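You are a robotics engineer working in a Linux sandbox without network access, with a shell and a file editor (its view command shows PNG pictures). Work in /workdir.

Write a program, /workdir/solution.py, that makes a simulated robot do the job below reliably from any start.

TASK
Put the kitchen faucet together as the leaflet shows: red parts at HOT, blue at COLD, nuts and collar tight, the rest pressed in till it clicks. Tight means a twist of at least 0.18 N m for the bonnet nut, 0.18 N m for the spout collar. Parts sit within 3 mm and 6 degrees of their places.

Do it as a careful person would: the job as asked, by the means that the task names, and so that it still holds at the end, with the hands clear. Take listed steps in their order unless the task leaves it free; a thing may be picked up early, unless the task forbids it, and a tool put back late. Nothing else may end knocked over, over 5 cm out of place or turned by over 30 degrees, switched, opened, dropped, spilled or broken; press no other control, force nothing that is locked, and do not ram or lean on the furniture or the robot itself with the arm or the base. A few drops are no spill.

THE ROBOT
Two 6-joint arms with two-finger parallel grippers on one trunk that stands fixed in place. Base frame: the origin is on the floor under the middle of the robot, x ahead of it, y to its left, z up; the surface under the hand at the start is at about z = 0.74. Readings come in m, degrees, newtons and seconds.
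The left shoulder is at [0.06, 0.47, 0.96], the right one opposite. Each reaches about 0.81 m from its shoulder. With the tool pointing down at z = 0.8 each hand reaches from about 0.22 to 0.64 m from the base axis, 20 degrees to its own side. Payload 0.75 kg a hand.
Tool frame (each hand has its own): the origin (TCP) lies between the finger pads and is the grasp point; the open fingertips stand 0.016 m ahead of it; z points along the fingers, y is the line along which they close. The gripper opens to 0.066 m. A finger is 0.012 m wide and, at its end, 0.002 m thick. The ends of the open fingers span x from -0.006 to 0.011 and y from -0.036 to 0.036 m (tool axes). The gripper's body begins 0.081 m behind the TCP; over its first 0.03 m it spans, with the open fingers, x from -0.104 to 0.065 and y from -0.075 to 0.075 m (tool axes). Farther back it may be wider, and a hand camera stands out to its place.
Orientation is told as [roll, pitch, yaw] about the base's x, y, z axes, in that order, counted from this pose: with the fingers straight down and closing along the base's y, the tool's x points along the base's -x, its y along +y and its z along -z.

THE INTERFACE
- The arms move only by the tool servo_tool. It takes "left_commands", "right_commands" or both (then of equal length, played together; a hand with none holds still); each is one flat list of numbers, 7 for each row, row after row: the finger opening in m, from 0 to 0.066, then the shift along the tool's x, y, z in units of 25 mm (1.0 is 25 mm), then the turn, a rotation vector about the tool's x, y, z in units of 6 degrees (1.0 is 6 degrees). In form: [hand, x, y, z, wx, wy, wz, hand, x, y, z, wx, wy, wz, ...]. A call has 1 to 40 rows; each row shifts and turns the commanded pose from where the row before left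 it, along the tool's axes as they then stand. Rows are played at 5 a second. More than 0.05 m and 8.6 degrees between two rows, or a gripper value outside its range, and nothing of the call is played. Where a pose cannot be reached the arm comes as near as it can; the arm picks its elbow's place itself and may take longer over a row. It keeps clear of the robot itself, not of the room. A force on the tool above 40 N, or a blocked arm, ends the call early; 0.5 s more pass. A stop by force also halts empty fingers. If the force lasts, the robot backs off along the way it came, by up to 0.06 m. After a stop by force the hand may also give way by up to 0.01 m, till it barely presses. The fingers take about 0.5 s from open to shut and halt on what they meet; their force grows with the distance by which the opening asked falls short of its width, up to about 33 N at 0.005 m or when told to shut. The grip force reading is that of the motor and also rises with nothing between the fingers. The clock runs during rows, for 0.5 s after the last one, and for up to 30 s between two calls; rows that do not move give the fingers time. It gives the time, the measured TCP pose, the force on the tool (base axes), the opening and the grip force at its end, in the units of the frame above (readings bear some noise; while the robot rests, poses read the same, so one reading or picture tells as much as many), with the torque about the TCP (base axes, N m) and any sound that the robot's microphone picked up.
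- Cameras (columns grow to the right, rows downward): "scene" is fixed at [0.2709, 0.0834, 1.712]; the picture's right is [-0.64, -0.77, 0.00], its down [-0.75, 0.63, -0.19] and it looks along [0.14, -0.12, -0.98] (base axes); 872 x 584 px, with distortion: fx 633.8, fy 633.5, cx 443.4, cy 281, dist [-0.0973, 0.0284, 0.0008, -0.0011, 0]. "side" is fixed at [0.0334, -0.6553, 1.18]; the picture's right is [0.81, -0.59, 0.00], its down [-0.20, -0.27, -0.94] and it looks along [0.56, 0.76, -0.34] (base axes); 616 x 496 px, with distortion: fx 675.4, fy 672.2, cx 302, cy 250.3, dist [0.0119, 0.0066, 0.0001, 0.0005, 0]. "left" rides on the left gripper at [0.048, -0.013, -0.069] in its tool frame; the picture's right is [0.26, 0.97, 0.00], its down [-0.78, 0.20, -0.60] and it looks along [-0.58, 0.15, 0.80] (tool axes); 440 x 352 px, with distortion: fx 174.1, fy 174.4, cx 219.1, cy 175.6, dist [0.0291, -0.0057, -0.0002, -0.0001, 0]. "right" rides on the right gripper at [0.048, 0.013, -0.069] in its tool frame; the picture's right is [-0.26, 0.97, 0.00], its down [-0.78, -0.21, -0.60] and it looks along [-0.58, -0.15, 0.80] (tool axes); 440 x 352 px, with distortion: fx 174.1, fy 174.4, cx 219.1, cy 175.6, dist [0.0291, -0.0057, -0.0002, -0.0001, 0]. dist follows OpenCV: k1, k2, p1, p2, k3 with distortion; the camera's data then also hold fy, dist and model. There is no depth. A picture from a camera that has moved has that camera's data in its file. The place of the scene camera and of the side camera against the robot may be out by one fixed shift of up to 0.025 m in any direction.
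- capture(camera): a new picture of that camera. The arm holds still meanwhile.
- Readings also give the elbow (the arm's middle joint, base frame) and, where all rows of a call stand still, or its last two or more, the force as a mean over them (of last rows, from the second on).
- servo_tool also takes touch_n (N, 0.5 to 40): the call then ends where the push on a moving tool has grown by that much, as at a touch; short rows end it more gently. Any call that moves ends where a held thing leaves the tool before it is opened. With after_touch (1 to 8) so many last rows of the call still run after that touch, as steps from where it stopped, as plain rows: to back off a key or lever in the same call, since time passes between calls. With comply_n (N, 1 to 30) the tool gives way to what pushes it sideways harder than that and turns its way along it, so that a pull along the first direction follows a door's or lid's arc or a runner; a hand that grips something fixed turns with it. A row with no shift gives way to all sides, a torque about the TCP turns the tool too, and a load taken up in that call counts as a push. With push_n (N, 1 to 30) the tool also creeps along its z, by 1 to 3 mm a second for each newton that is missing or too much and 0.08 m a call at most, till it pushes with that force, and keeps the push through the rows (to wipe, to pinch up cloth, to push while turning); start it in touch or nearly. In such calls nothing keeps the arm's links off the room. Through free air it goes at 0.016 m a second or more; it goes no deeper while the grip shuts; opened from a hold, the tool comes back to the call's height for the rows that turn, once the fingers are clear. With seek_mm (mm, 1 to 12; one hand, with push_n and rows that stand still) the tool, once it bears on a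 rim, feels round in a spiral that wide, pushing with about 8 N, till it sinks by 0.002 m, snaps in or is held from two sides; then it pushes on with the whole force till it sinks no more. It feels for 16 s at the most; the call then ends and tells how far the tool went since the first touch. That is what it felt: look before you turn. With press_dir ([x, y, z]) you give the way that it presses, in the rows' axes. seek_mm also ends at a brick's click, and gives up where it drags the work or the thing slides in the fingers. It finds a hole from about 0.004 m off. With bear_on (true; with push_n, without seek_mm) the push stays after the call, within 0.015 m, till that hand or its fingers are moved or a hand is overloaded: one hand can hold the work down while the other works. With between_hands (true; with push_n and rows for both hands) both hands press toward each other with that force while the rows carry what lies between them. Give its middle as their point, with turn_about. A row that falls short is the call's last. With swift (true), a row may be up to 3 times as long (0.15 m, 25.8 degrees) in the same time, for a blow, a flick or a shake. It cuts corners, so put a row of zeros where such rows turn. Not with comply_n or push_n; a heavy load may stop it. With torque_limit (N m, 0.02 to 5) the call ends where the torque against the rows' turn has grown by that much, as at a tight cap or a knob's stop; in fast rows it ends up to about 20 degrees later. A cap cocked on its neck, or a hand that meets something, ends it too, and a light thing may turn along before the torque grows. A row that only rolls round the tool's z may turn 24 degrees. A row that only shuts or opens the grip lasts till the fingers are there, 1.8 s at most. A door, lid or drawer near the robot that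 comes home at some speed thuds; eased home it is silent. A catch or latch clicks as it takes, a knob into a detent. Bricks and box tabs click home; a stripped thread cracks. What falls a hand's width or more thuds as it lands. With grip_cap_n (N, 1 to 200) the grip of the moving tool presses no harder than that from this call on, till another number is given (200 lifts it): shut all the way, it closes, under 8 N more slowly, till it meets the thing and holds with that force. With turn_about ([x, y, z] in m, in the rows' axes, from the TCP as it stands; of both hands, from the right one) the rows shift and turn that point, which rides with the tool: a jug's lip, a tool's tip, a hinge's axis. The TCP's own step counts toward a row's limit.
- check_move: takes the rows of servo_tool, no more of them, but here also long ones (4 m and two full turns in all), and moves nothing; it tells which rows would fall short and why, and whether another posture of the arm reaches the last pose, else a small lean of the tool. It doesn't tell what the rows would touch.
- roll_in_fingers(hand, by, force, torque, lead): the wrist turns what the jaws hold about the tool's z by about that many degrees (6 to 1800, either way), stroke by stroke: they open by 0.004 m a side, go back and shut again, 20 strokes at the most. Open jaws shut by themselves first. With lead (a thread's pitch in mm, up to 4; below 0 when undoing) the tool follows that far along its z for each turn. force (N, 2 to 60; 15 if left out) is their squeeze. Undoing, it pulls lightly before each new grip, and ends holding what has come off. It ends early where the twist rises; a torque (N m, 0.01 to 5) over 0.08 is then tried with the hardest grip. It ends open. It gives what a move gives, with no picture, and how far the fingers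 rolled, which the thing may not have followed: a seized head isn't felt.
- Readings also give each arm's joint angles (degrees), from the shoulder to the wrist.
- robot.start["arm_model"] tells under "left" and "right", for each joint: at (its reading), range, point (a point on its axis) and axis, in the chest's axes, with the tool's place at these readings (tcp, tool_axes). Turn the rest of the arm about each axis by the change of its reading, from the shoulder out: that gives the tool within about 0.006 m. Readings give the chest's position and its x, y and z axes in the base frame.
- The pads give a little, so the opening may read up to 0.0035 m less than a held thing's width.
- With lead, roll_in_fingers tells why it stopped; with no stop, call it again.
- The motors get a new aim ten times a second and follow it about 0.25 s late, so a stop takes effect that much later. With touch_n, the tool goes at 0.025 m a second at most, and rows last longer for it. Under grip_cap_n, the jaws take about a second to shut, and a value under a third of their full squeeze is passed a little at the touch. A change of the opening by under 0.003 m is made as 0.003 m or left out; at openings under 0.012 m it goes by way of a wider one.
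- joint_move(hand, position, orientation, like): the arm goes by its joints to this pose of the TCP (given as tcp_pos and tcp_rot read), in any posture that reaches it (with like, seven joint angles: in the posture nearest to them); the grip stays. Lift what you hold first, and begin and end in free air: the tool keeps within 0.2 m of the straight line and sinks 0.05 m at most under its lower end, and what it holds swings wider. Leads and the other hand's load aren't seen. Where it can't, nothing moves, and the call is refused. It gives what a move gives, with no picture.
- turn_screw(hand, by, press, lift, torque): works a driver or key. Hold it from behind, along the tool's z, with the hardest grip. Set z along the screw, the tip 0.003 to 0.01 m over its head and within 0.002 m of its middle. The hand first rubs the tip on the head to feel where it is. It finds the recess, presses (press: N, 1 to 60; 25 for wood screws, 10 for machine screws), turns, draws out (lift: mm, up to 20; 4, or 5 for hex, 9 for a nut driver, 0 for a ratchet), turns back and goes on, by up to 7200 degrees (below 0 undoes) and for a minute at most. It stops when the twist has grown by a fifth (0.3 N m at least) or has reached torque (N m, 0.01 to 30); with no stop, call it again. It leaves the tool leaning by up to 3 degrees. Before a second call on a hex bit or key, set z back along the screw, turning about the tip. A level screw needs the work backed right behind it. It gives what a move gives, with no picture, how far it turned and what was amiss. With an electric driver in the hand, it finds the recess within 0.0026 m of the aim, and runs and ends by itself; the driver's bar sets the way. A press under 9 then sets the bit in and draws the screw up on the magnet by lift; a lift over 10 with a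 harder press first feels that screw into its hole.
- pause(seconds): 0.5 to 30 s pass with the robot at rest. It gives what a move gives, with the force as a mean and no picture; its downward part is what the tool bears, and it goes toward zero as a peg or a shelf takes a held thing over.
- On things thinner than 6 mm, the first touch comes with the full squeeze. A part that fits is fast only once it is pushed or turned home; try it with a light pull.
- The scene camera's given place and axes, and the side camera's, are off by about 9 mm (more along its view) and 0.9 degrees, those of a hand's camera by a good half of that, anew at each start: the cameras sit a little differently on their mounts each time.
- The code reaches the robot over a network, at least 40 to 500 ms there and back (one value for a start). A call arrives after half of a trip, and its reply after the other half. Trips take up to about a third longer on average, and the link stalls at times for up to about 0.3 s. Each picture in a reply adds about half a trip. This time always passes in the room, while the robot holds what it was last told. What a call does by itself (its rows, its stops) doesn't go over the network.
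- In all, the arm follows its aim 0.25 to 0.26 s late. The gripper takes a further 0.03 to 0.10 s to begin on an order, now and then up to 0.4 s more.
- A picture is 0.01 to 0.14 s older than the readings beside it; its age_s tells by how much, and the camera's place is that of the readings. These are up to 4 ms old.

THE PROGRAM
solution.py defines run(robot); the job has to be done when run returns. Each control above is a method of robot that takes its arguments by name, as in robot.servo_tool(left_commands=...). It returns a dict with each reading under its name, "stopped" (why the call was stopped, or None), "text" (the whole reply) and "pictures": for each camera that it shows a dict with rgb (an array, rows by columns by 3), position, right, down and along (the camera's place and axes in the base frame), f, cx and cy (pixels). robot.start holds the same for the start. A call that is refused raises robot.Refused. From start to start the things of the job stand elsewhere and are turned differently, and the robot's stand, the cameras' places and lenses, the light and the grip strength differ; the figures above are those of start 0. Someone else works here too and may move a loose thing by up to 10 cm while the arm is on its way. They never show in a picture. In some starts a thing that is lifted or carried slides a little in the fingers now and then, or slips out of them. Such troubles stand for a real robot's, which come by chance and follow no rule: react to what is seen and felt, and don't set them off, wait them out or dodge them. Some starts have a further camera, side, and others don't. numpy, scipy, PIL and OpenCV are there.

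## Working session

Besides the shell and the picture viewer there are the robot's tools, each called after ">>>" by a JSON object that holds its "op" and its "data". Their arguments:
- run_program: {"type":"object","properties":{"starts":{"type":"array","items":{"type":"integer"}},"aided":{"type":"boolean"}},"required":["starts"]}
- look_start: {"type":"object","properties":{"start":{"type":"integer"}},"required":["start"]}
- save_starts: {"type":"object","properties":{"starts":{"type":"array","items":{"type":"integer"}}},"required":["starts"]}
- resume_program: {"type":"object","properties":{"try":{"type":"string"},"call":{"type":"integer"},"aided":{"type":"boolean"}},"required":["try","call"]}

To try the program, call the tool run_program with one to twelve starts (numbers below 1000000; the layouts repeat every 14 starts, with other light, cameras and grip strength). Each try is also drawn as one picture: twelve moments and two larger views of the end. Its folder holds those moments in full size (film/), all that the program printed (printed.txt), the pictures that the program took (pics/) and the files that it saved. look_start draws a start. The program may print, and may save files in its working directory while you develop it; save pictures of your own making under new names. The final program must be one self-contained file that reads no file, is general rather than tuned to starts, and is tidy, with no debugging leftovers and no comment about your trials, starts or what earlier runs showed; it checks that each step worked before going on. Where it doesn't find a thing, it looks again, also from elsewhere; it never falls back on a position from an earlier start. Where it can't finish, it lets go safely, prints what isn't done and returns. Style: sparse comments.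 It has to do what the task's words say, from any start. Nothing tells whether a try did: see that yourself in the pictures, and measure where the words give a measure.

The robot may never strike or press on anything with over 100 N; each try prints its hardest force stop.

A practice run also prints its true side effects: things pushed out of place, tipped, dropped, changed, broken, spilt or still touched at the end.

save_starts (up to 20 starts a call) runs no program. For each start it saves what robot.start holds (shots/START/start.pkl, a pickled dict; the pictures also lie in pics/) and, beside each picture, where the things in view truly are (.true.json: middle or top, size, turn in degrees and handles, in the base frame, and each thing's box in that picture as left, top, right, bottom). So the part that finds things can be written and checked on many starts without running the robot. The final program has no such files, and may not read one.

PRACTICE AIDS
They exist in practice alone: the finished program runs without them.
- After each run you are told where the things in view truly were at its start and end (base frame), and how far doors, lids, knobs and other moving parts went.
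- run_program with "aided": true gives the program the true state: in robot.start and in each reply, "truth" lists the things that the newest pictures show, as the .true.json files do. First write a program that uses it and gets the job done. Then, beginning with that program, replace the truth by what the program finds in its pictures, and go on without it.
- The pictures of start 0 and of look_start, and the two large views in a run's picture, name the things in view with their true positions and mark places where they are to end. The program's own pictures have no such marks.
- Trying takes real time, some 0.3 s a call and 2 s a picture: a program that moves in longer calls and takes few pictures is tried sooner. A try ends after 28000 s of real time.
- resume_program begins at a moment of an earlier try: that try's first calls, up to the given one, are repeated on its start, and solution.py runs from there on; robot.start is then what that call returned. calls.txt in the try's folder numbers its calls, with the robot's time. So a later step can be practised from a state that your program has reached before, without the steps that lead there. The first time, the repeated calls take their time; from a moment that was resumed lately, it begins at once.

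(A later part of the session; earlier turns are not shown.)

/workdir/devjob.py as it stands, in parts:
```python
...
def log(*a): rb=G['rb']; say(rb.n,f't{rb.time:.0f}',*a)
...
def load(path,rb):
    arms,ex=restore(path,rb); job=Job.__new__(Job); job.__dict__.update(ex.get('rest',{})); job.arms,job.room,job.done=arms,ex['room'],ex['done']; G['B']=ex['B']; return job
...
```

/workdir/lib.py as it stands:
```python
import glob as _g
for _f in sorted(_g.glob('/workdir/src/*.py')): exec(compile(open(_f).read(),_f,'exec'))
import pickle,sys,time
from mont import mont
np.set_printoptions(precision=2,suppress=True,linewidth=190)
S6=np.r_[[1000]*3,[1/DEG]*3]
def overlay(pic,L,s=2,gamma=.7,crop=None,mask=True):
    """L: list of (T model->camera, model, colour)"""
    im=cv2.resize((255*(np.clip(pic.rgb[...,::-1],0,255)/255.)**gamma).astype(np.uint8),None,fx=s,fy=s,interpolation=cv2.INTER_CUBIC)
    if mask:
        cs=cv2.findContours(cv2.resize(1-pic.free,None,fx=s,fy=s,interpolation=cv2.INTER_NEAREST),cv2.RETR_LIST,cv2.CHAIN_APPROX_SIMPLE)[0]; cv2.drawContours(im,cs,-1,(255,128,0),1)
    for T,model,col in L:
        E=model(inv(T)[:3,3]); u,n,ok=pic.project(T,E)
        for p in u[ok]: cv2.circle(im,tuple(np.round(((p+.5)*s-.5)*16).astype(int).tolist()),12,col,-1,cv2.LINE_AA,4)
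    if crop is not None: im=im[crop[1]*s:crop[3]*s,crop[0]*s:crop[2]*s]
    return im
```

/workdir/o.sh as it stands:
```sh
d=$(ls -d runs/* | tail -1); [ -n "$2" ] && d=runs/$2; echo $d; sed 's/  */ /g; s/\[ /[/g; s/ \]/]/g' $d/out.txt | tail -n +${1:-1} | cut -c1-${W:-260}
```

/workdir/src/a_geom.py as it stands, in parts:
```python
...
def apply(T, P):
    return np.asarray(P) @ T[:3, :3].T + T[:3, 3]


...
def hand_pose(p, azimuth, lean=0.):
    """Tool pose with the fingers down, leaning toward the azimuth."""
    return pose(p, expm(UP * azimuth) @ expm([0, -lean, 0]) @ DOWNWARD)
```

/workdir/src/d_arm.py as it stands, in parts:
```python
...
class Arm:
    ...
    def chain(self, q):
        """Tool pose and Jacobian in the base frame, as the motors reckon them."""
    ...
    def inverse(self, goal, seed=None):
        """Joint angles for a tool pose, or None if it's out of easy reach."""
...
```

```bash
cd /workdir; W=190 sh o.sh 1 025_start28 | head -16;  W=190 sh o.sh 3 025_start30 | head -150
```

```text
runs/025_start28
39 t78 stock 16 pics: cartridge board [-16.4 231.1 740.6], spout board [-10.4 -232.2 740.7], spout [64.6 -215.4 741.9], bonnet nut [-219.9 197.1 740.3], bonnet nut [-162.7 52.0 740.5], spout
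39 t78 B [-509.6 -0.3 0.0] 0.0
39 t78 STEP 0 spout bushing cpu 34
39 t78 pick right spout bushing [-86.8 -246.7 764.2] az -15 lean 20 strain 3.8
41 t115 locate reg- q 0.61 s 61 alt [1.3 1.4] d [1.1 -0.3 -0.0] | true-est [-0.6 0.0 -0.3] yaw -1 tilt 0
43 t116 locate reg- q 0.51 s 51 alt [] d [-0.2 0.1 -0.0] | true-est [-0.5 -0.1 -0.3] yaw -1 tilt 0
45 t118 locate reg- q 0.49 s 49 alt [] d [-0.3 -0.2 -0.0] | true-est [-0.1 0.1 -0.4] yaw -1 tilt 0
46 t119 grip r F[-4.6 -3.2 2.5] Mz -0.01 w 25.2 32.9 
49 t122 inspect reg- q 0.40 s 30 d [-1.1 -0.0 0.8 0.2 -3.9 -0.1] w 25.2 foot[-82.5 -146.3 -32.8] tilt[-3.6 1.3] | true-est [-2.9 0.9 -0.2] yaw -1 tilt 0
49 t122 TROUBLE Trouble the spout bushing sits askew in the fingers
50 t125 TROUBLE Trouble the spout bushing sits askew in the fingers
51 t127 TROUBLE Trouble the spout bushing sits askew in the fingers
52 t130 TROUBLE Trouble the spout bushing sits askew in the fingers
53 t132 TROUBLE Trouble the spout bushing sits askew in the fingers
54 t134 TROUBLE Trouble the spout bushing sits askew in the fingers
runs/025_start30
39 t79 STEP 0 spout bushing cpu 32
39 t79 pick right spout bushing [-83.5 -228.5 764.2] az 30 lean 28 strain 3.6
41 t114 locate reg[-0.2 0.3 0.7] q 0.62 s 63 alt [1.4 1.5] d [-1.3 -1.1 -0.0] | true-est [1.6 0.6 -0.2] yaw -7 tilt 0
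43 t115 locate reg[-0.1 0.1 0.2] q 0.61 s 62 alt [] d [0.6 0.2 -0.0] | true-est [1.1 0.5 -0.2] yaw -7 tilt 0
49 t121 locate reg- q 0.55 s 56 alt [] d [-0.0 -0.1 -0.0] | true-est [1.1 0.6 -0.3] yaw -7 tilt 0
52 t125 grip r F[-4.4 -2.0 4.8] Mz 0.02 w 26.0 32.7 
55 t128 inspect reg[0.1 0.5 0.3] q 0.50 s 36 d [-0.3 -0.0 0.6 0.0 1.3 -0.0] w 26.0 foot[-87.1 -132.6 -35.5] tilt[1.6 1.8] | true-est [1.9 1.3 -0.5] yaw -6 tilt 1
57 t133 inspect reg[0.2 -0.7 -0.0] q 0.51 s 37 d [-0.3 0.0 0.5 -0.1 0.1 0.0] w 26.0 foot[-1.3 -2.1 11.5] tilt[0.5 0.9] | true-est [-0.2 0.3 0.5] yaw 8 tilt 0
63 t139 inspect reg[0.3 -0.1 0.0] q 0.52 s 38 d [-0.1 -0.0 0.2 -0.0 -0.1 0.0] w 26.0 foot[1.3 -0.5 3.7] tilt[-0.2 -0.3] | true-est [0.2 -0.3 0.3] yaw 9 tilt 1
68 t143 inspect reg[-0.2 -0.3 -0.1] q 0.53 s 38 d [-0.1 -0.0 0.2 -0.0 -0.1 0.0] w 26.0 foot[-0.6 0.3 1.3] tilt[-0.2 -0.2] | true-est [0.1 -0.1 0.7] yaw 9 tilt 1
69 t144 push 0 r F[-7.2 -7.8 0.6] Mz 0.07 w 26.0 foot[0.1 -0.1 -2.1] tilt[-0.0 -0.2] 
70 t145 push 2 r F[1.7 2.7 2.0] Mz -0.04 w 26.0 foot[-0.1 -0.4 -2.3] tilt[0.1 -0.1] 
71 t146 push 5 r F[2.7 2.1 4.8] Mz -0.05 w 26.0 foot[-1.4 -1.5 -5.6] tilt[0.4 0.3] 
72 t148 push 0 r F[0.3 -0.4 6.0] Mz 0.02 w 26.0 foot[-0.5 -0.4 -13.7] tilt[-0.3 0.1] 
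73 t149 push 6 r F[-3.4 -4.0 7.8] Mz 0.08 w 26.0 foot[-0.3 -0.4 -14.5] tilt[-0.1 -0.0] 
74 t151 push 14 r F[0.8 2.4 12.1] Mz -0.08 w 26.2 foot[-0.6 -0.8 -20.7] tilt[0.5 0.4] 
75 t152 push 0 r F[4.8 4.0 6.6] Mz 0.02 w 26.0 foot[0.2 -0.0 -21.1] tilt[0.2 0.2] 
78 t156 CHECK spout bushing reg[0.1 0.0 0.3] rise 0.3 q 0.70 yaw 14.6 | true-est [0.5 0.2 0.0] yaw 8 tilt 0
78 t156 STEP 1 red cartridge cpu 46
78 t156 pick left red cartridge [-90.6 249.1 744.4] az -30 lean 10 strain 0.1
81 t165 locate reg- q 0.69 s 91 alt [1.6 1.1] d [-0.2 0.2 0.0] | true-est [0.1 -0.2 -0.4] yaw 1 tilt 0
83 t167 locate reg- q 0.66 s 85 alt [] d [-0.0 -0.0 0.0] | true-est [0.1 -0.2 -0.4] yaw 1 tilt 0
85 t169 locate reg- q 0.65 s 83 alt [] d [-0.2 -0.2 0.0] | true-est [0.3 -0.0 -0.4] yaw 1 tilt 0
86 t170 grip l F[-4.4 2.9 3.4] Mz -0.06 w 14.4 32.9 
89 t173 inspect reg- q 0.62 s 54 d [-1.5 0.0 -0.3 -0.1 -0.6 0.0] w 14.4 foot[-89.4 148.4 -53.1] tilt[-0.5 -0.2] | true-est [0.6 0.1 -0.9] yaw 9 tilt 1
91 t178 inspect reg[0.1 -0.8 0.5] q 0.67 s 59 d [0.0 -0.0 -0.0 -0.3 -0.3 0.1] w 14.4 foot[1.4 0.3 17.8] tilt[-0.4 -0.2] | true-est [0.0 0.3 0.2] yaw 9 tilt 1
97 t184 inspect reg[-0.1 -0.3 0.2] q 0.68 s 60 d [0.1 -0.0 -0.1 -0.1 -0.2 0.0] w 14.4 foot[0.4 -0.9 3.0] tilt[-0.3 0.5] | true-est [-0.0 0.5 0.0] yaw 9 tilt 1
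102 t188 inspect reg[-0.1 -0.1 0.0] q 0.67 s 59 d [0.0 -0.0 -0.2 -0.1 -0.3 0.0] w 14.4 foot[0.3 -0.4 3.3] tilt[-0.7 0.4] | true-est [0.1 1.0 -0.3] yaw 9 tilt 1
103 t190 push 0 l F[-11.5 9.7 -0.1] Mz -0.08 w 14.4 foot[-0.3 0.6 -2.1] tilt[0.1 -0.0] 
104 t191 push 2 l F[-2.5 2.6 1.3] Mz 0.07 w 14.4 foot[-0.1 0.6 -2.2] tilt[0.1 -0.1] 
105 t192 push 5 l F[-4.1 3.0 4.7] Mz 0.06 w 14.4 foot[0.0 0.6 -2.4] tilt[0.0 -0.1] 
106 t193 push 0 l F[-6.8 5.6 0.9] Mz -0.09 w 14.4 foot[-0.4 0.8 -2.3] tilt[0.2 -0.2] 
107 t195 push 0 l F[-0.5 0.0 -5.8] Mz -0.04 w 14.4 foot[-1.5 1.2 4.2] tilt[0.6 -0.4] 
108 t195 inspect reg[0.0 -0.3 -0.0] q 0.71 s 62 d [-0.0 0.1 0.0 0.1 -1.1 0.0] w 14.4 foot[-1.1 0.9 4.0] tilt[-0.3 0.2] | true-est [0.5 0.7 0.0] yaw 10 tilt 0
112 t198 inspect reg[0.1 0.1 -0.1] q 0.65 s 58 d [0.1 0.0 -0.1 0.3 -0.2 -0.0] w 14.4 foot[0.1 0.1 2.7] tilt[-0.3 0.4] | true-est [0.3 0.5 0.3] yaw 10 tilt 0
113 t199 push 0 l F[-13.8 10.9 1.8] Mz 0.13 w 14.4 foot[1.0 -0.8 -2.3] tilt[-0.2 0.3] 
114 t200 push 2 l F[1.1 0.7 2.1] Mz -0.06 w 14.4 foot[0.1 -0.4 -3.9] tilt[0.1 0.1] 
115 t203 push 0 l F[1.4 -1.4 2.2] Mz -0.02 w 14.4 foot[0.7 -0.5 -22.4] tilt[0.0 0.0] 
116 t204 push 6 l F[-6.1 4.3 5.4] Mz 0.08 w 14.4 foot[-0.2 0.3 -25.1] tilt[0.1 -0.1] 
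117 t205 push 14 l F[-3.3 3.2 13.5] Mz -0.05 w 14.4 foot[-0.0 0.1 -25.4] tilt[0.1 -0.2] 
118 t207 push 0 l F[-4.5 3.8 3.0] Mz -0.09 w 14.4 foot[-0.1 0.3 -25.1] tilt[0.2 -0.2] 
121 t210 CHECK red cartridge reg[-0.2 0.1 -0.1] rise 0.6 q 0.68 yaw 0.1 | true-est [0.4 0.6 0.0] yaw 11 tilt 0
121 t210 STEP 2 blue cartridge cpu 49
121 t210 pick left blue cartridge [-35.4 250.2 744.2] az -30 lean 0 strain 0.0
123 t218 locate reg- q 0.86 s 116 alt [0.9 1.2] d [0.9 -0.2 0.0] | true-est [0.7 0.3 -0.1] yaw 1 tilt 0
125 t220 locate reg- q 0.69 s 91 alt [] d [-0.2 -0.0 -0.0] | true-est [0.9 0.3 0.0] yaw 1 tilt 0
127 t222 locate reg- q 0.64 s 81 alt [] d [0.1 -0.1 -0.0] | true-est [0.8 0.4 0.1] yaw 1 tilt 0
128 t223 grip l F[0.0 0.0 3.9] Mz 0.01 w 14.6 32.8 
131 t226 inspect reg- q 0.64 s 51 d [-0.0 0.1 0.1 0.3 -0.1 -0.0] w 14.6 foot[-36.7 148.6 -56.2] tilt[0.9 0.0] | true-est [1.9 1.0 0.2] yaw 1 tilt 1
131 t226 set_down [-206.7 -49.4 740.0]
133 t232 inspect reg- q 0.61 s 48 d [-0.0 0.0 0.2 0.2 0.0 -0.0] w 14.6 foot[-207.0 -50.0 -66.8] tilt[0.3 0.3] | true-est [0.5 2.0 -2.2] yaw -29 tilt 0
144 t246 set down
144 t246 pick right blue cartridge [-206.9 -49.6 740.0] az 60 lean 10 strain 0.1
147 t256 locate reg[-0.3 0.3 0.1] q 0.73 s 96 alt [1.6 1.4] d [-1.3 1.1 -0.0] | true-est [1.1 -0.1 -0.0] yaw -29 tilt 0
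149 t258 locate reg[-0.1 0.4 0.1] q 0.80 s 104 alt [] d [-0.1 0.3 0.0] | true-est [1.0 -0.4 0.0] yaw -29 tilt 0
155 t264 locate reg[0.2 -0.1 -0.2] q 0.77 s 99 alt [] d [-0.3 0.1 0.0] | true-est [1.3 -0.6 0.1] yaw -29 tilt 0
156 t265 grip r F[0.7 2.2 -1.0] Mz -0.11 w 14.6 32.8 
159 t268 inspect reg[-0.1 0.1 -0.3] q 0.80 s 71 d [-1.6 -0.1 1.1 -0.5 2.7 -0.0] w 14.6 foot[-206.8 -50.6 -59.3] tilt[1.8 2.5] | true-est [1.4 0.5 1.3] yaw -29 tilt 1
161 t274 inspect reg[-0.1 -0.0 -0.3] q 0.78 s 68 d [0.3 -0.0 -0.4 -0.5 -0.7 0.1] w 14.5 foot[-0.9 0.7 18.7] tilt[-0.6 -0.6] | true-est [-0.5 0.1 0.3] yaw -85 tilt 3
163 t276 inspect reg[-0.2 -0.1 -0.0] q 0.79 s 69 d [0.1 -0.0 -0.2 -0.2 -0.3 0.0] w 14.5 foot[-0.2 0.1 3.4] tilt[-0.4 -0.3] | true-est [-0.1 -0.3 -0.4] yaw -85 tilt 2
164 t278 push 0 r F[-12.4 -9.7 -1.5] Mz -0.05 w 14.5 foot[-0.7 -0.2 -5.0] tilt[0.3 -0.0] 
165 t280 push 0 r F[-0.5 -0.7 2.5] Mz 0.04 w 14.5 foot[-0.2 -0.2 -24.2] tilt[0.2 -0.1] 
166 t282 push 6 r F[-2.0 -1.6 4.8] Mz -0.11 w 14.5 foot[0.0 -0.5 -25.5] tilt[0.1 0.0] 
167 t283 push 14 r F[5.3 4.4 18.0] Mz -0.13 w 14.5 foot[0.0 -0.6 -25.6] tilt[0.1 0.0] 
168 t285 push 0 r F[-8.7 -8.6 1.5] Mz -0.11 w 14.5 foot[0.0 -0.4 -25.7] tilt[0.2 0.2] 
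171 t288 CHECK blue cartridge reg[0.0 0.1 -0.3] rise -0.1 q 0.66 yaw -90.0 | true-est [-0.4 -0.2 0.0] yaw -85 tilt 0
171 t288 STEP 3 spout collar cpu 57
171 t288 pick left spout collar [-190.6 38.0 740.4] az -60 lean 20 strain 0.3
174 t299 locate reg[0.8 -0.1 0.0] q 0.73 s 63 alt [1.6 1.4] d [-0.1 0.1 -0.0] | true-est [0.2 -0.2 -0.4] yaw -15 tilt 0
176 t300 locate reg- q 0.75 s 64 alt [] d [-0.1 0.2 -0.0] | true-est [0.3 -0.4 -0.5] yaw -15 tilt 0
179 t303 locate reg[-0.3 0.1 0.2] q 0.78 s 67 alt [] d [-0.2 0.0 0.0] | true-est [0.5 -0.4 -0.5] yaw -15 tilt 0
180 t305 grip l F[-3.7 6.8 3.3] Mz 0.05 w 40.3 33.0 
183 t308 inspect reg[0.4 0.1 -0.1] q 0.79 s 58 d [-0.6 0.0 -0.2 0.2 0.4 -0.1] w 40.3 foot[-192.5 38.8 -58.1] tilt[0.5 -0.6] | true-est [0.9 -0.8 -0.9] yaw -14 tilt 1
185 t312 inspect reg[-0.8 0.2 -1.3] q 0.68 s 50 d [-0.0 0.0 -0.1 -0.1 0.2 0.1] w 40.3 foot[0.3 1.1 26.6] tilt[0.0 -0.4] | true-est [0.2 0.1 -0.6] yaw 1 tilt 0
190 t317 inspect reg[0.2 0.5 0.2] q 0.79 s 58 d [0.2 -0.1 -0.2 0.3 0.2 -0.1] w 40.3 foot[-0.3 -0.1 11.5] tilt[0.4 0.1] | true-est [0.8 -0.7 -1.5] yaw 0 tilt 0
191 t319 push 0 l F[2.6 -2.2 2.5] Mz -0.04 w 40.3 foot[0.8 -0.4 5.2] tilt[-0.0 0.2] 
192 t321 push 0 l F[1.6 -0.3 4.8] Mz -0.07 w 40.3 foot[0.8 -0.2 -4.6] tilt[-0.0 0.1] 
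193 t322 push 3 l F[-3.3 3.1 5.2] Mz 0.08 w 40.3 foot[0.8 -0.2 -4.7] tilt[-0.0 0.1] 
194 t323 push 0 l F[8.9 -10.9 -4.1] Mz 0.02 w 40.3 foot[0.8 -0.1 -4.4] tilt[-0.0 0.1] 
196 t326 strokes left 28.0 [-6. -86.]
204 t340 stroke l F[-10.3 6.7 3.8] Mz 0.15 w 40.2 lag5 0.3 miss [-0.5 0.4 -0.1 0.1 0.3 -0.4] 
208 t351 stroke l F[-12.3 8.3 2.4] Mz 0.16 w 37.7 lag5 0.2 miss [-0.4 -1.5 1.8 -0.5 0.3 -0.2] 
212 t362 stroke l F[-11.5 6.2 1.0] Mz 0.17 w 37.4 lag5 0.3 miss [-0.6 0.8 1.3 -0.1 0.4 -0.2] 
218 t374 stroke l F[-12.9 10.0 -0.7] Mz 0.11 w 38.9 lag5 0.1 miss [-0.3 -2.0 1.9 -0.3 0.2 -0.3] 
224 t387 stroke l F[-11.3 6.2 -1.7] Mz 0.17 w 40.0 lag5 0.6 miss [-0.4 1.6 1.2 0.0 0.5 -0.4] 
228 t398 stroke l F[-12.8 9.9 0.5] Mz 0.11 w 40.4 lag5 0.1 miss [-0.5 -0.7 0.4 -0.1 0.4 -0.1] 
232 t408 stroke l F[-16.4 11.4 0.9] Mz 0.14 w 37.7 lag5 0.3 miss [-0.6 -1.2 0.9 -0.6 0.4 0.1] 
236 t419 stroke l F[-11.0 7.9 -0.2] Mz 0.12 w 38.4 lag5 0.3 miss [-0.4 0.5 -0.5 -0.1 0.5 -0.2] 
240 t430 stroke l F[-12.9 10.6 0.3] Mz 0.09 w 40.0 lag5 0.5 miss [-0.6 0.6 0.7 -0.5 0.5 -0.1] 
244 t441 stroke l F[-16.8 13.6 1.3] Mz 0.10 w 40.6 lag5 0.4 miss [-0.4 -1.2 -0.1 -0.5 0.3 -0.1] 
248 t452 stroke l F[-14.8 10.9 0.2] Mz 0.20 w 39.4 lag5 0.4 miss [-0.5 -1.4 0.1 -0.4 0.5 -0.3] 
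253 t464 stroke l F[-11.8 7.8 0.6] Mz 0.14 w 37.4 lag5 0.4 miss [-0.3 0.4 -0.3 -0.1 0.6 -0.3] 
258 t475 stroke l F[-17.4 14.4 2.7] Mz 0.14 w 38.5 lag5 0.7 miss [-0.1 -2.2 0.2 -0.6 0.2 -0.4] 
262 t486 stroke l F[-18.2 13.9 3.5] Mz 0.86 w 39.4 lag5 1.7 miss [-0.0 -3.2 -0.4 -0.6 -0.7 -1.2] 
266 t497 stroke l F[-13.5 8.0 -0.9] Mz 0.79 w 39.5 lag5 1.6 miss [-0.5 1.6 0.1 0.2 -0.3 -1.3] 
269 t500 CHECK spout collar reg[0.0 -0.5 -0.3] rise 0.5 q 0.66 yaw 15.1 | true-est [0.5 0.2 0.3] yaw -7 tilt 0
269 t500 STEP 4 bonnet nut cpu 63
269 t500 pick left bonnet nut [-172.5 261.3 740.2] az -30 lean 10 strain 0.2
271 t508 locate reg[0.1 0.4 0.6] q 0.67 s 77 alt [1.1 0.9] d [-0.4 -0.4 0.0] | true-est [1.1 0.2 -0.2] yaw 9 tilt 0
273 t509 locate reg[-0.1 0.1 0.4] q 0.69 s 78 alt [] d [0.4 -0.2 0.0] | true-est [0.7 0.3 -0.2] yaw 9 tilt 0
276 t512 locate reg[0.2 0.1 -0.1] q 0.71 s 80 alt [] d [-0.0 0.0 0.0] | true-est [0.7 0.3 -0.3] yaw 9 tilt 0
277 t514 grip l F[1.9 -1.1 4.7] Mz -0.05 w 37.0 33.4 
280 t517 inspect reg[-0.0 -0.2 -0.0] q 0.60 s 57 d [-0.4 -0.0 0.4 0.0 -1.1 -0.0] w 37.0 foot[-175.7 158.7 -56.7] tilt[-0.7 0.1] | true-est [-0.1 0.7 -0.3] yaw 8 tilt 0
282 t522 inspect reg[-0.3 0.0 -0.1] q 0.76 s 72 d [0.2 0.1 0.1 -0.0 0.7 -0.0] w 37.0 foot[1.0 0.1 50.6] tilt[0.3 -0.7] | true-est [-0.6 0.5 0.4] yaw -6 tilt 1
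284 t526 inspect reg[0.2 0.4 -0.3] q 0.70 s 67 d [-0.0 -0.0 -0.0 0.2 -0.2 -0.0] w 37.0 foot[-0.2 0.1 6.8] tilt[-0.2 0.2] | true-est [-0.4 0.5 0.2] yaw -6 tilt 0
285 t528 push 0 l F[-3.5 2.7 2.2] Mz -0.06 w 37.0 foot[-0.3 0.3 -1.1] tilt[0.1 0.2] 
286 t529 push 0 l F[1.4 -1.0 2.4] Mz -0.08 w 37.0 foot[0.3 -0.0 -3.5] tilt[0.1 0.3] 
287 t530 push 3 l F[0.1 0.1 2.9] Mz -0.06 w 37.0 foot[0.3 -0.1 -5.4] tilt[0.0 0.2] 
288 t531 push 0 l F[-10.3 8.7 -1.0] Mz 0.07 w 37.0 foot[0.1 -0.1 -5.4] tilt[0.1 0.1] 
290 t535 strokes left 10.0 [20. -100.]
296 t548 stroke l F[-11.7 8.0 0.7] Mz 0.14 w 34.6 lag5 0.7 miss [-0.4 0.6 1.1 -0.3 0.1 -0.0] 
300 t562 stroke l F[-11.3 6.9 0.8] Mz 0.15 w 37.0 lag5 0.8 miss [-0.6 0.1 0.1 0.0 0.4 -0.4] 
304 t575 stroke l F[-13.3 9.4 0.1] Mz 0.12 w 37.1 lag5 0.6 miss [-0.8 -1.2 0.0 -0.3 0.1 -0.1] 
308 t589 stroke l F[-13.1 8.8 -0.5] Mz 0.12 w 34.6 lag5 0.9 miss [-0.8 -0.6 1.0 -0.0 0.2 -0.5] 
312 t602 stroke l F[-12.8 8.4 -1.3] Mz 0.16 w 36.8 lag5 0.9 miss [-0.6 -0.2 0.7 0.0 0.5 -0.4] 
318 t618 stroke l F[-11.3 7.8 -3.2] Mz 0.11 w 37.2 lag5 0.9 miss [-0.6 -1.1 2.4 -0.0 0.3 -0.3] 
326 t636 stroke l F[-12.3 7.6 -1.0] Mz 0.13 w 34.6 lag5 0.9 miss [-0.5 -0.7 1.0 -0.1 0.2 -0.2] 
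330 t649 stroke l F[-11.2 8.6 -0.9] Mz 0.13 w 36.7 lag5 0.7 miss [-0.7 -1.3 0.9 -0.1 0.2 -0.0] 
334 t663 stroke l F[-12.4 8.1 -1.4] Mz 0.29 w 37.0 lag5 0.9 miss [-0.6 -1.8 0.9 -0.1 0.1 -0.3] 
339 t676 TROUBLE Trouble stopped in row 11 (left hand): the force on the tool passed its limit at 40 N (the readings are from after the stop); the commanded pose is now the measured one
341 t679 pick left bonnet nut [-216.9 108.5 740.5] az -60 lean 10 strain 0.2
343 t685 locate reg[-0.2 -0.1 0.5] q 0.66 s 75 alt [1.0 0.7] d [-0.3 0.0 -0.0] | true-est [0.6 0.5 -0.5] yaw 37 tilt 0
345 t686 locate reg[-0.1 -0.0 0.0] q 0.74 s 84 alt [] d [-0.1 -0.2 -0.0] | true-est [0.7 0.6 -0.6] yaw 37 tilt 0
349 t690 locate reg[-0.1 -0.0 0.1] q 0.75 s 85 alt [] d [-0.1 -0.2 -0.0] | true-est [0.9 0.8 -0.7] yaw 37 tilt 0
350 t692 grip l F[2.1 -1.4 3.5] Mz 0.01 w 37.0 33.3 
353 t695 inspect reg[0.3 -0.0 -0.0] q 0.56 s 52 d [0.1 0.1 -0.2 0.3 -1.1 -0.0] w 37.0 foot[-220.8 9.3 -60.0] tilt[0.2 0.0] | true-est [0.2 0.0 -1.0] yaw 37 tilt 1
355 t701 inspect reg- q 0.72 s 67 d [0.1 0.1 0.4 -0.1 0.7 0.0] w 37.0 foot[-0.1 1.6 47.7] tilt[0.5 -0.5] | true-est [-0.5 -1.0 0.3] yaw 67 tilt 1
360 t707 inspect reg[-0.4 0.5 -0.8] q 0.72 s 67 d [-0.0 -0.1 -0.4 0.3 -0.3 -0.1] w 36.8 foot[-0.2 -0.8 8.1] tilt[-0.4 0.6] | true-est [-0.5 0.4 -0.1] yaw 67 tilt 0
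365 t711 inspect reg[-0.0 0.1 -0.1] q 0.74 s 68 d [-0.0 -0.0 -0.0 0.2 -0.0 -0.0] w 36.8 foot[-0.1 -0.9 8.1] tilt[-0.3 0.8] | true-est [-0.5 0.5 -0.1] yaw 67 tilt 0
370 t715 inspect reg[0.0 0.1 -0.0] q 0.76 s 71 d [-0.0 0.0 0.0 0.2 -0.3 -0.0] w 36.8 foot[-0.1 -1.0 8.1] tilt[-0.1 0.9] | true-est [-0.5 0.6 -0.1] yaw 67 tilt 0
375 t719 inspect reg[0.0 -0.0 -0.1] q 0.74 s 69 d [-0.1 0.0 0.3 0.1 0.3 -0.0] w 36.8 foot[0.0 -1.1 7.6] tilt[0.1 0.9] | true-est [-0.6 0.7 0.4] yaw 67 tilt 0
380 t725 push 0 l F[-7.4 3.7 22.2] Mz -0.19 w 36.2 foot[1.2 -1.6 2.3] tilt[-0.4 0.4] 
381 t726 push 2 l F[-4.4 1.7 21.6] Mz -0.25 w 36.2 foot[1.2 -1.5 2.2] tilt[-0.2 0.2] 
382 t727 push 5 l F[7.3 -6.7 25.7] Mz -0.25 w 36.2 foot[1.4 -1.6 2.0] tilt[-0.3 0.3] 
383 t728 push 0 l F[-4.7 1.3 18.3] Mz -0.22 w 36.2 foot[1.1 -1.4 2.1] tilt[-0.2 0.2] 
384 t730 push 0 l F[-2.4 -1.1 4.3] Mz 0.05 w 36.2 foot[-0.2 0.6 2.7] tilt[0.4 -0.1] 
385 t730 inspect reg[-0.0 -0.0 0.1] q 0.71 s 64 d [-0.3 0.1 -5.2 0.2 -1.2 -0.0] w 36.2 foot[-0.4 0.6 7.8] tilt[-0.6 0.6] | true-est [-0.3 1.0 0.2] yaw 71 tilt 0
388 t732 inspect reg[-0.0 -0.1 -0.2] q 0.72 s 64 d [0.2 0.0 -1.2 0.2 0.1 -0.0] w 36.1 foot[-0.3 0.4 7.5] tilt[-0.2 0.7] | true-est [-0.3 0.2 0.5] yaw 72 tilt 0
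389 t734 push 0 l F[-15.8 12.2 22.7] Mz -0.19 w 35.2 foot[0.8 -0.9 3.0] tilt[-0.3 0.1] 
390 t735 push 2 l F[-9.0 7.4 21.5] Mz -0.21 w 35.2 foot[0.6 -0.7 3.0] tilt[-0.2 0.1] 
391 t736 push 5 l F[6.9 -6.9 26.8] Mz -0.17 w 35.2 foot[0.8 -0.9 2.9] tilt[-0.3 0.1] 
392 t737 push 0 l F[2.6 -3.6 20.4] Mz -0.14 w 35.2 foot[0.7 -0.8 3.1] tilt[-0.2 0.2] 
393 t738 push 0 l F[0.4 -2.6 4.9] Mz -0.18 w 35.2 foot[0.5 -0.6 3.4] tilt[-0.2 0.2] 
394 t738 inspect reg[0.1 0.2 0.1] q 0.74 s 64 d [1.7 0.1 -4.9 0.2 0.5 -0.0] w 35.2 foot[-1.4 0.8 8.1] tilt[0.3 0.1] | true-est [-0.2 -0.2 -0.1] yaw 82 tilt 0
399 t742 inspect reg[0.1 -0.0 -0.4] q 0.72 s 63 d [0.2 0.0 -0.2 0.2 -0.2 -0.0] w 35.2 foot[-1.3 0.7 7.8] tilt[0.6 -0.2] | true-est [-0.3 -0.1 0.2] yaw 82 tilt 0
400 t743 TROUBLE Trouble stopped in row 2 (left hand): the force on the tool passed its limit at 40 N (the readings are from after the stop); the commanded pose is now the measured one
401 t746 push 0 l F[0.1 0.4 -6.0] Mz -0.05 w 34.3 foot[-2.7 0.7 36.6] tilt[1.2 -0.7] 
403 t747 inspect reg- q 0.69 s 60 d [-0.5 -0.1 5.2 -0.2 -1.3 -0.0] w 34.3 foot[3.0 -2.1 41.4] tilt[-1.3 1.0] | true-est [0.4 -0.3 -2.4] yaw 82 tilt 2
409 t754 inspect reg[-0.2 -0.1 0.4] q 0.80 s 70 d [-0.1 0.0 0.0 -0.0 -0.4 0.0] w 34.3 foot[2.4 -1.2 9.0] tilt[-0.8 0.5] | true-est [0.0 0.8 -1.0] yaw 82 tilt 1
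```

```bash
cd /workdir && cat > t41.py <<'E'
from devjob import *
class R: pass
job=load('runs/025_start30/ck_0.pkl',R()); a=job.arms[1]
print(np.degrees(a.limits).T)
for e in (-10,0,5,10,15,20,25,30,40,50,60):
    q=np.radians([0,30,e,0,0,0]); T,J=a.chain(q); w=apply(T,[0,0,-.2]); print(e,norm(w-a.points[1]).round(4),end='; ')
print()
for lean in (10,20,28,35,42): print(lean,[None if q is None else np.degrees(q[2]).round() for q in [a.inverse(hand_pose([0,0,z],45*DEG,lean*DEG)) for z in (.84,.88,.92)]])
L=pickle.load(open('runs/025_start30/log.pkl','rb'))
for n,name,k,r in L:
    if n in (258,262,266,330,334,338,339): print(n,r['left_force'],r['left_wrist_torque'],r['left_width'],r['left_gripper_force'],r['stopped'])
E
python3 t41.py; grep STEP runs/025_start30/out.txt
```

```text
[[-171. -100.    6. -171. -101. -171.]
 [ 171.   66.  174.  171.  122.  171.]]
-10 0.5953; 0 0.6028; 5 0.6048; 10 0.6056; 15 0.6053; 20 0.6039; 25 0.6013; 30 0.5975; 40 0.5866; 50 0.5713; 60 0.5516; 
10 [None, None, None]
20 [np.float64(35.0), np.float64(29.0), None]
28 [np.float64(53.0), np.float64(50.0), np.float64(45.0)]
35 [np.float64(63.0), np.float64(61.0), np.float64(58.0)]
42 [np.float64(71.0), np.float64(70.0), np.float64(67.0)]
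258 [-17.4, 14.4, 2.7] [-0.01, -0.19, 0.14] 0.0385 24.4 None
262 [-18.2, 13.9, 3.5] [0.09, -0.26, 0.86] 0.0394 29.8 None
266 [-13.5, 8.0, -0.9] [-0.17, -0.06, 0.79] 0.0395 28.1 None
330 [-11.2, 8.6, -0.9] [-0.01, -0.06, 0.13] 0.0367 26.1 None
334 [-12.4, 8.1, -1.4] [0.0, -0.16, 0.29] 0.037 25.4 None
338 [-6.5, 6.2, 0.6] [0.08, -0.2, 0.09] 0.0346 26.5 None
339 [-4.4, 4.3, -4.3] [-0.17, -0.05, -0.16] 0.0338 23.2 stopped in row 11 (left hand): the force on the tool passed its limit at 40 N (the readings are from after the stop); the commanded pose is now the measured one
39 t79 STEP 0 spout bushing cpu 32
78 t156 STEP 1 red cartridge cpu 46
121 t210 STEP 2 blue cartridge cpu 49
171 t288 STEP 3 spout collar cpu 57
269 t500 STEP 4 bonnet nut cpu 63
```

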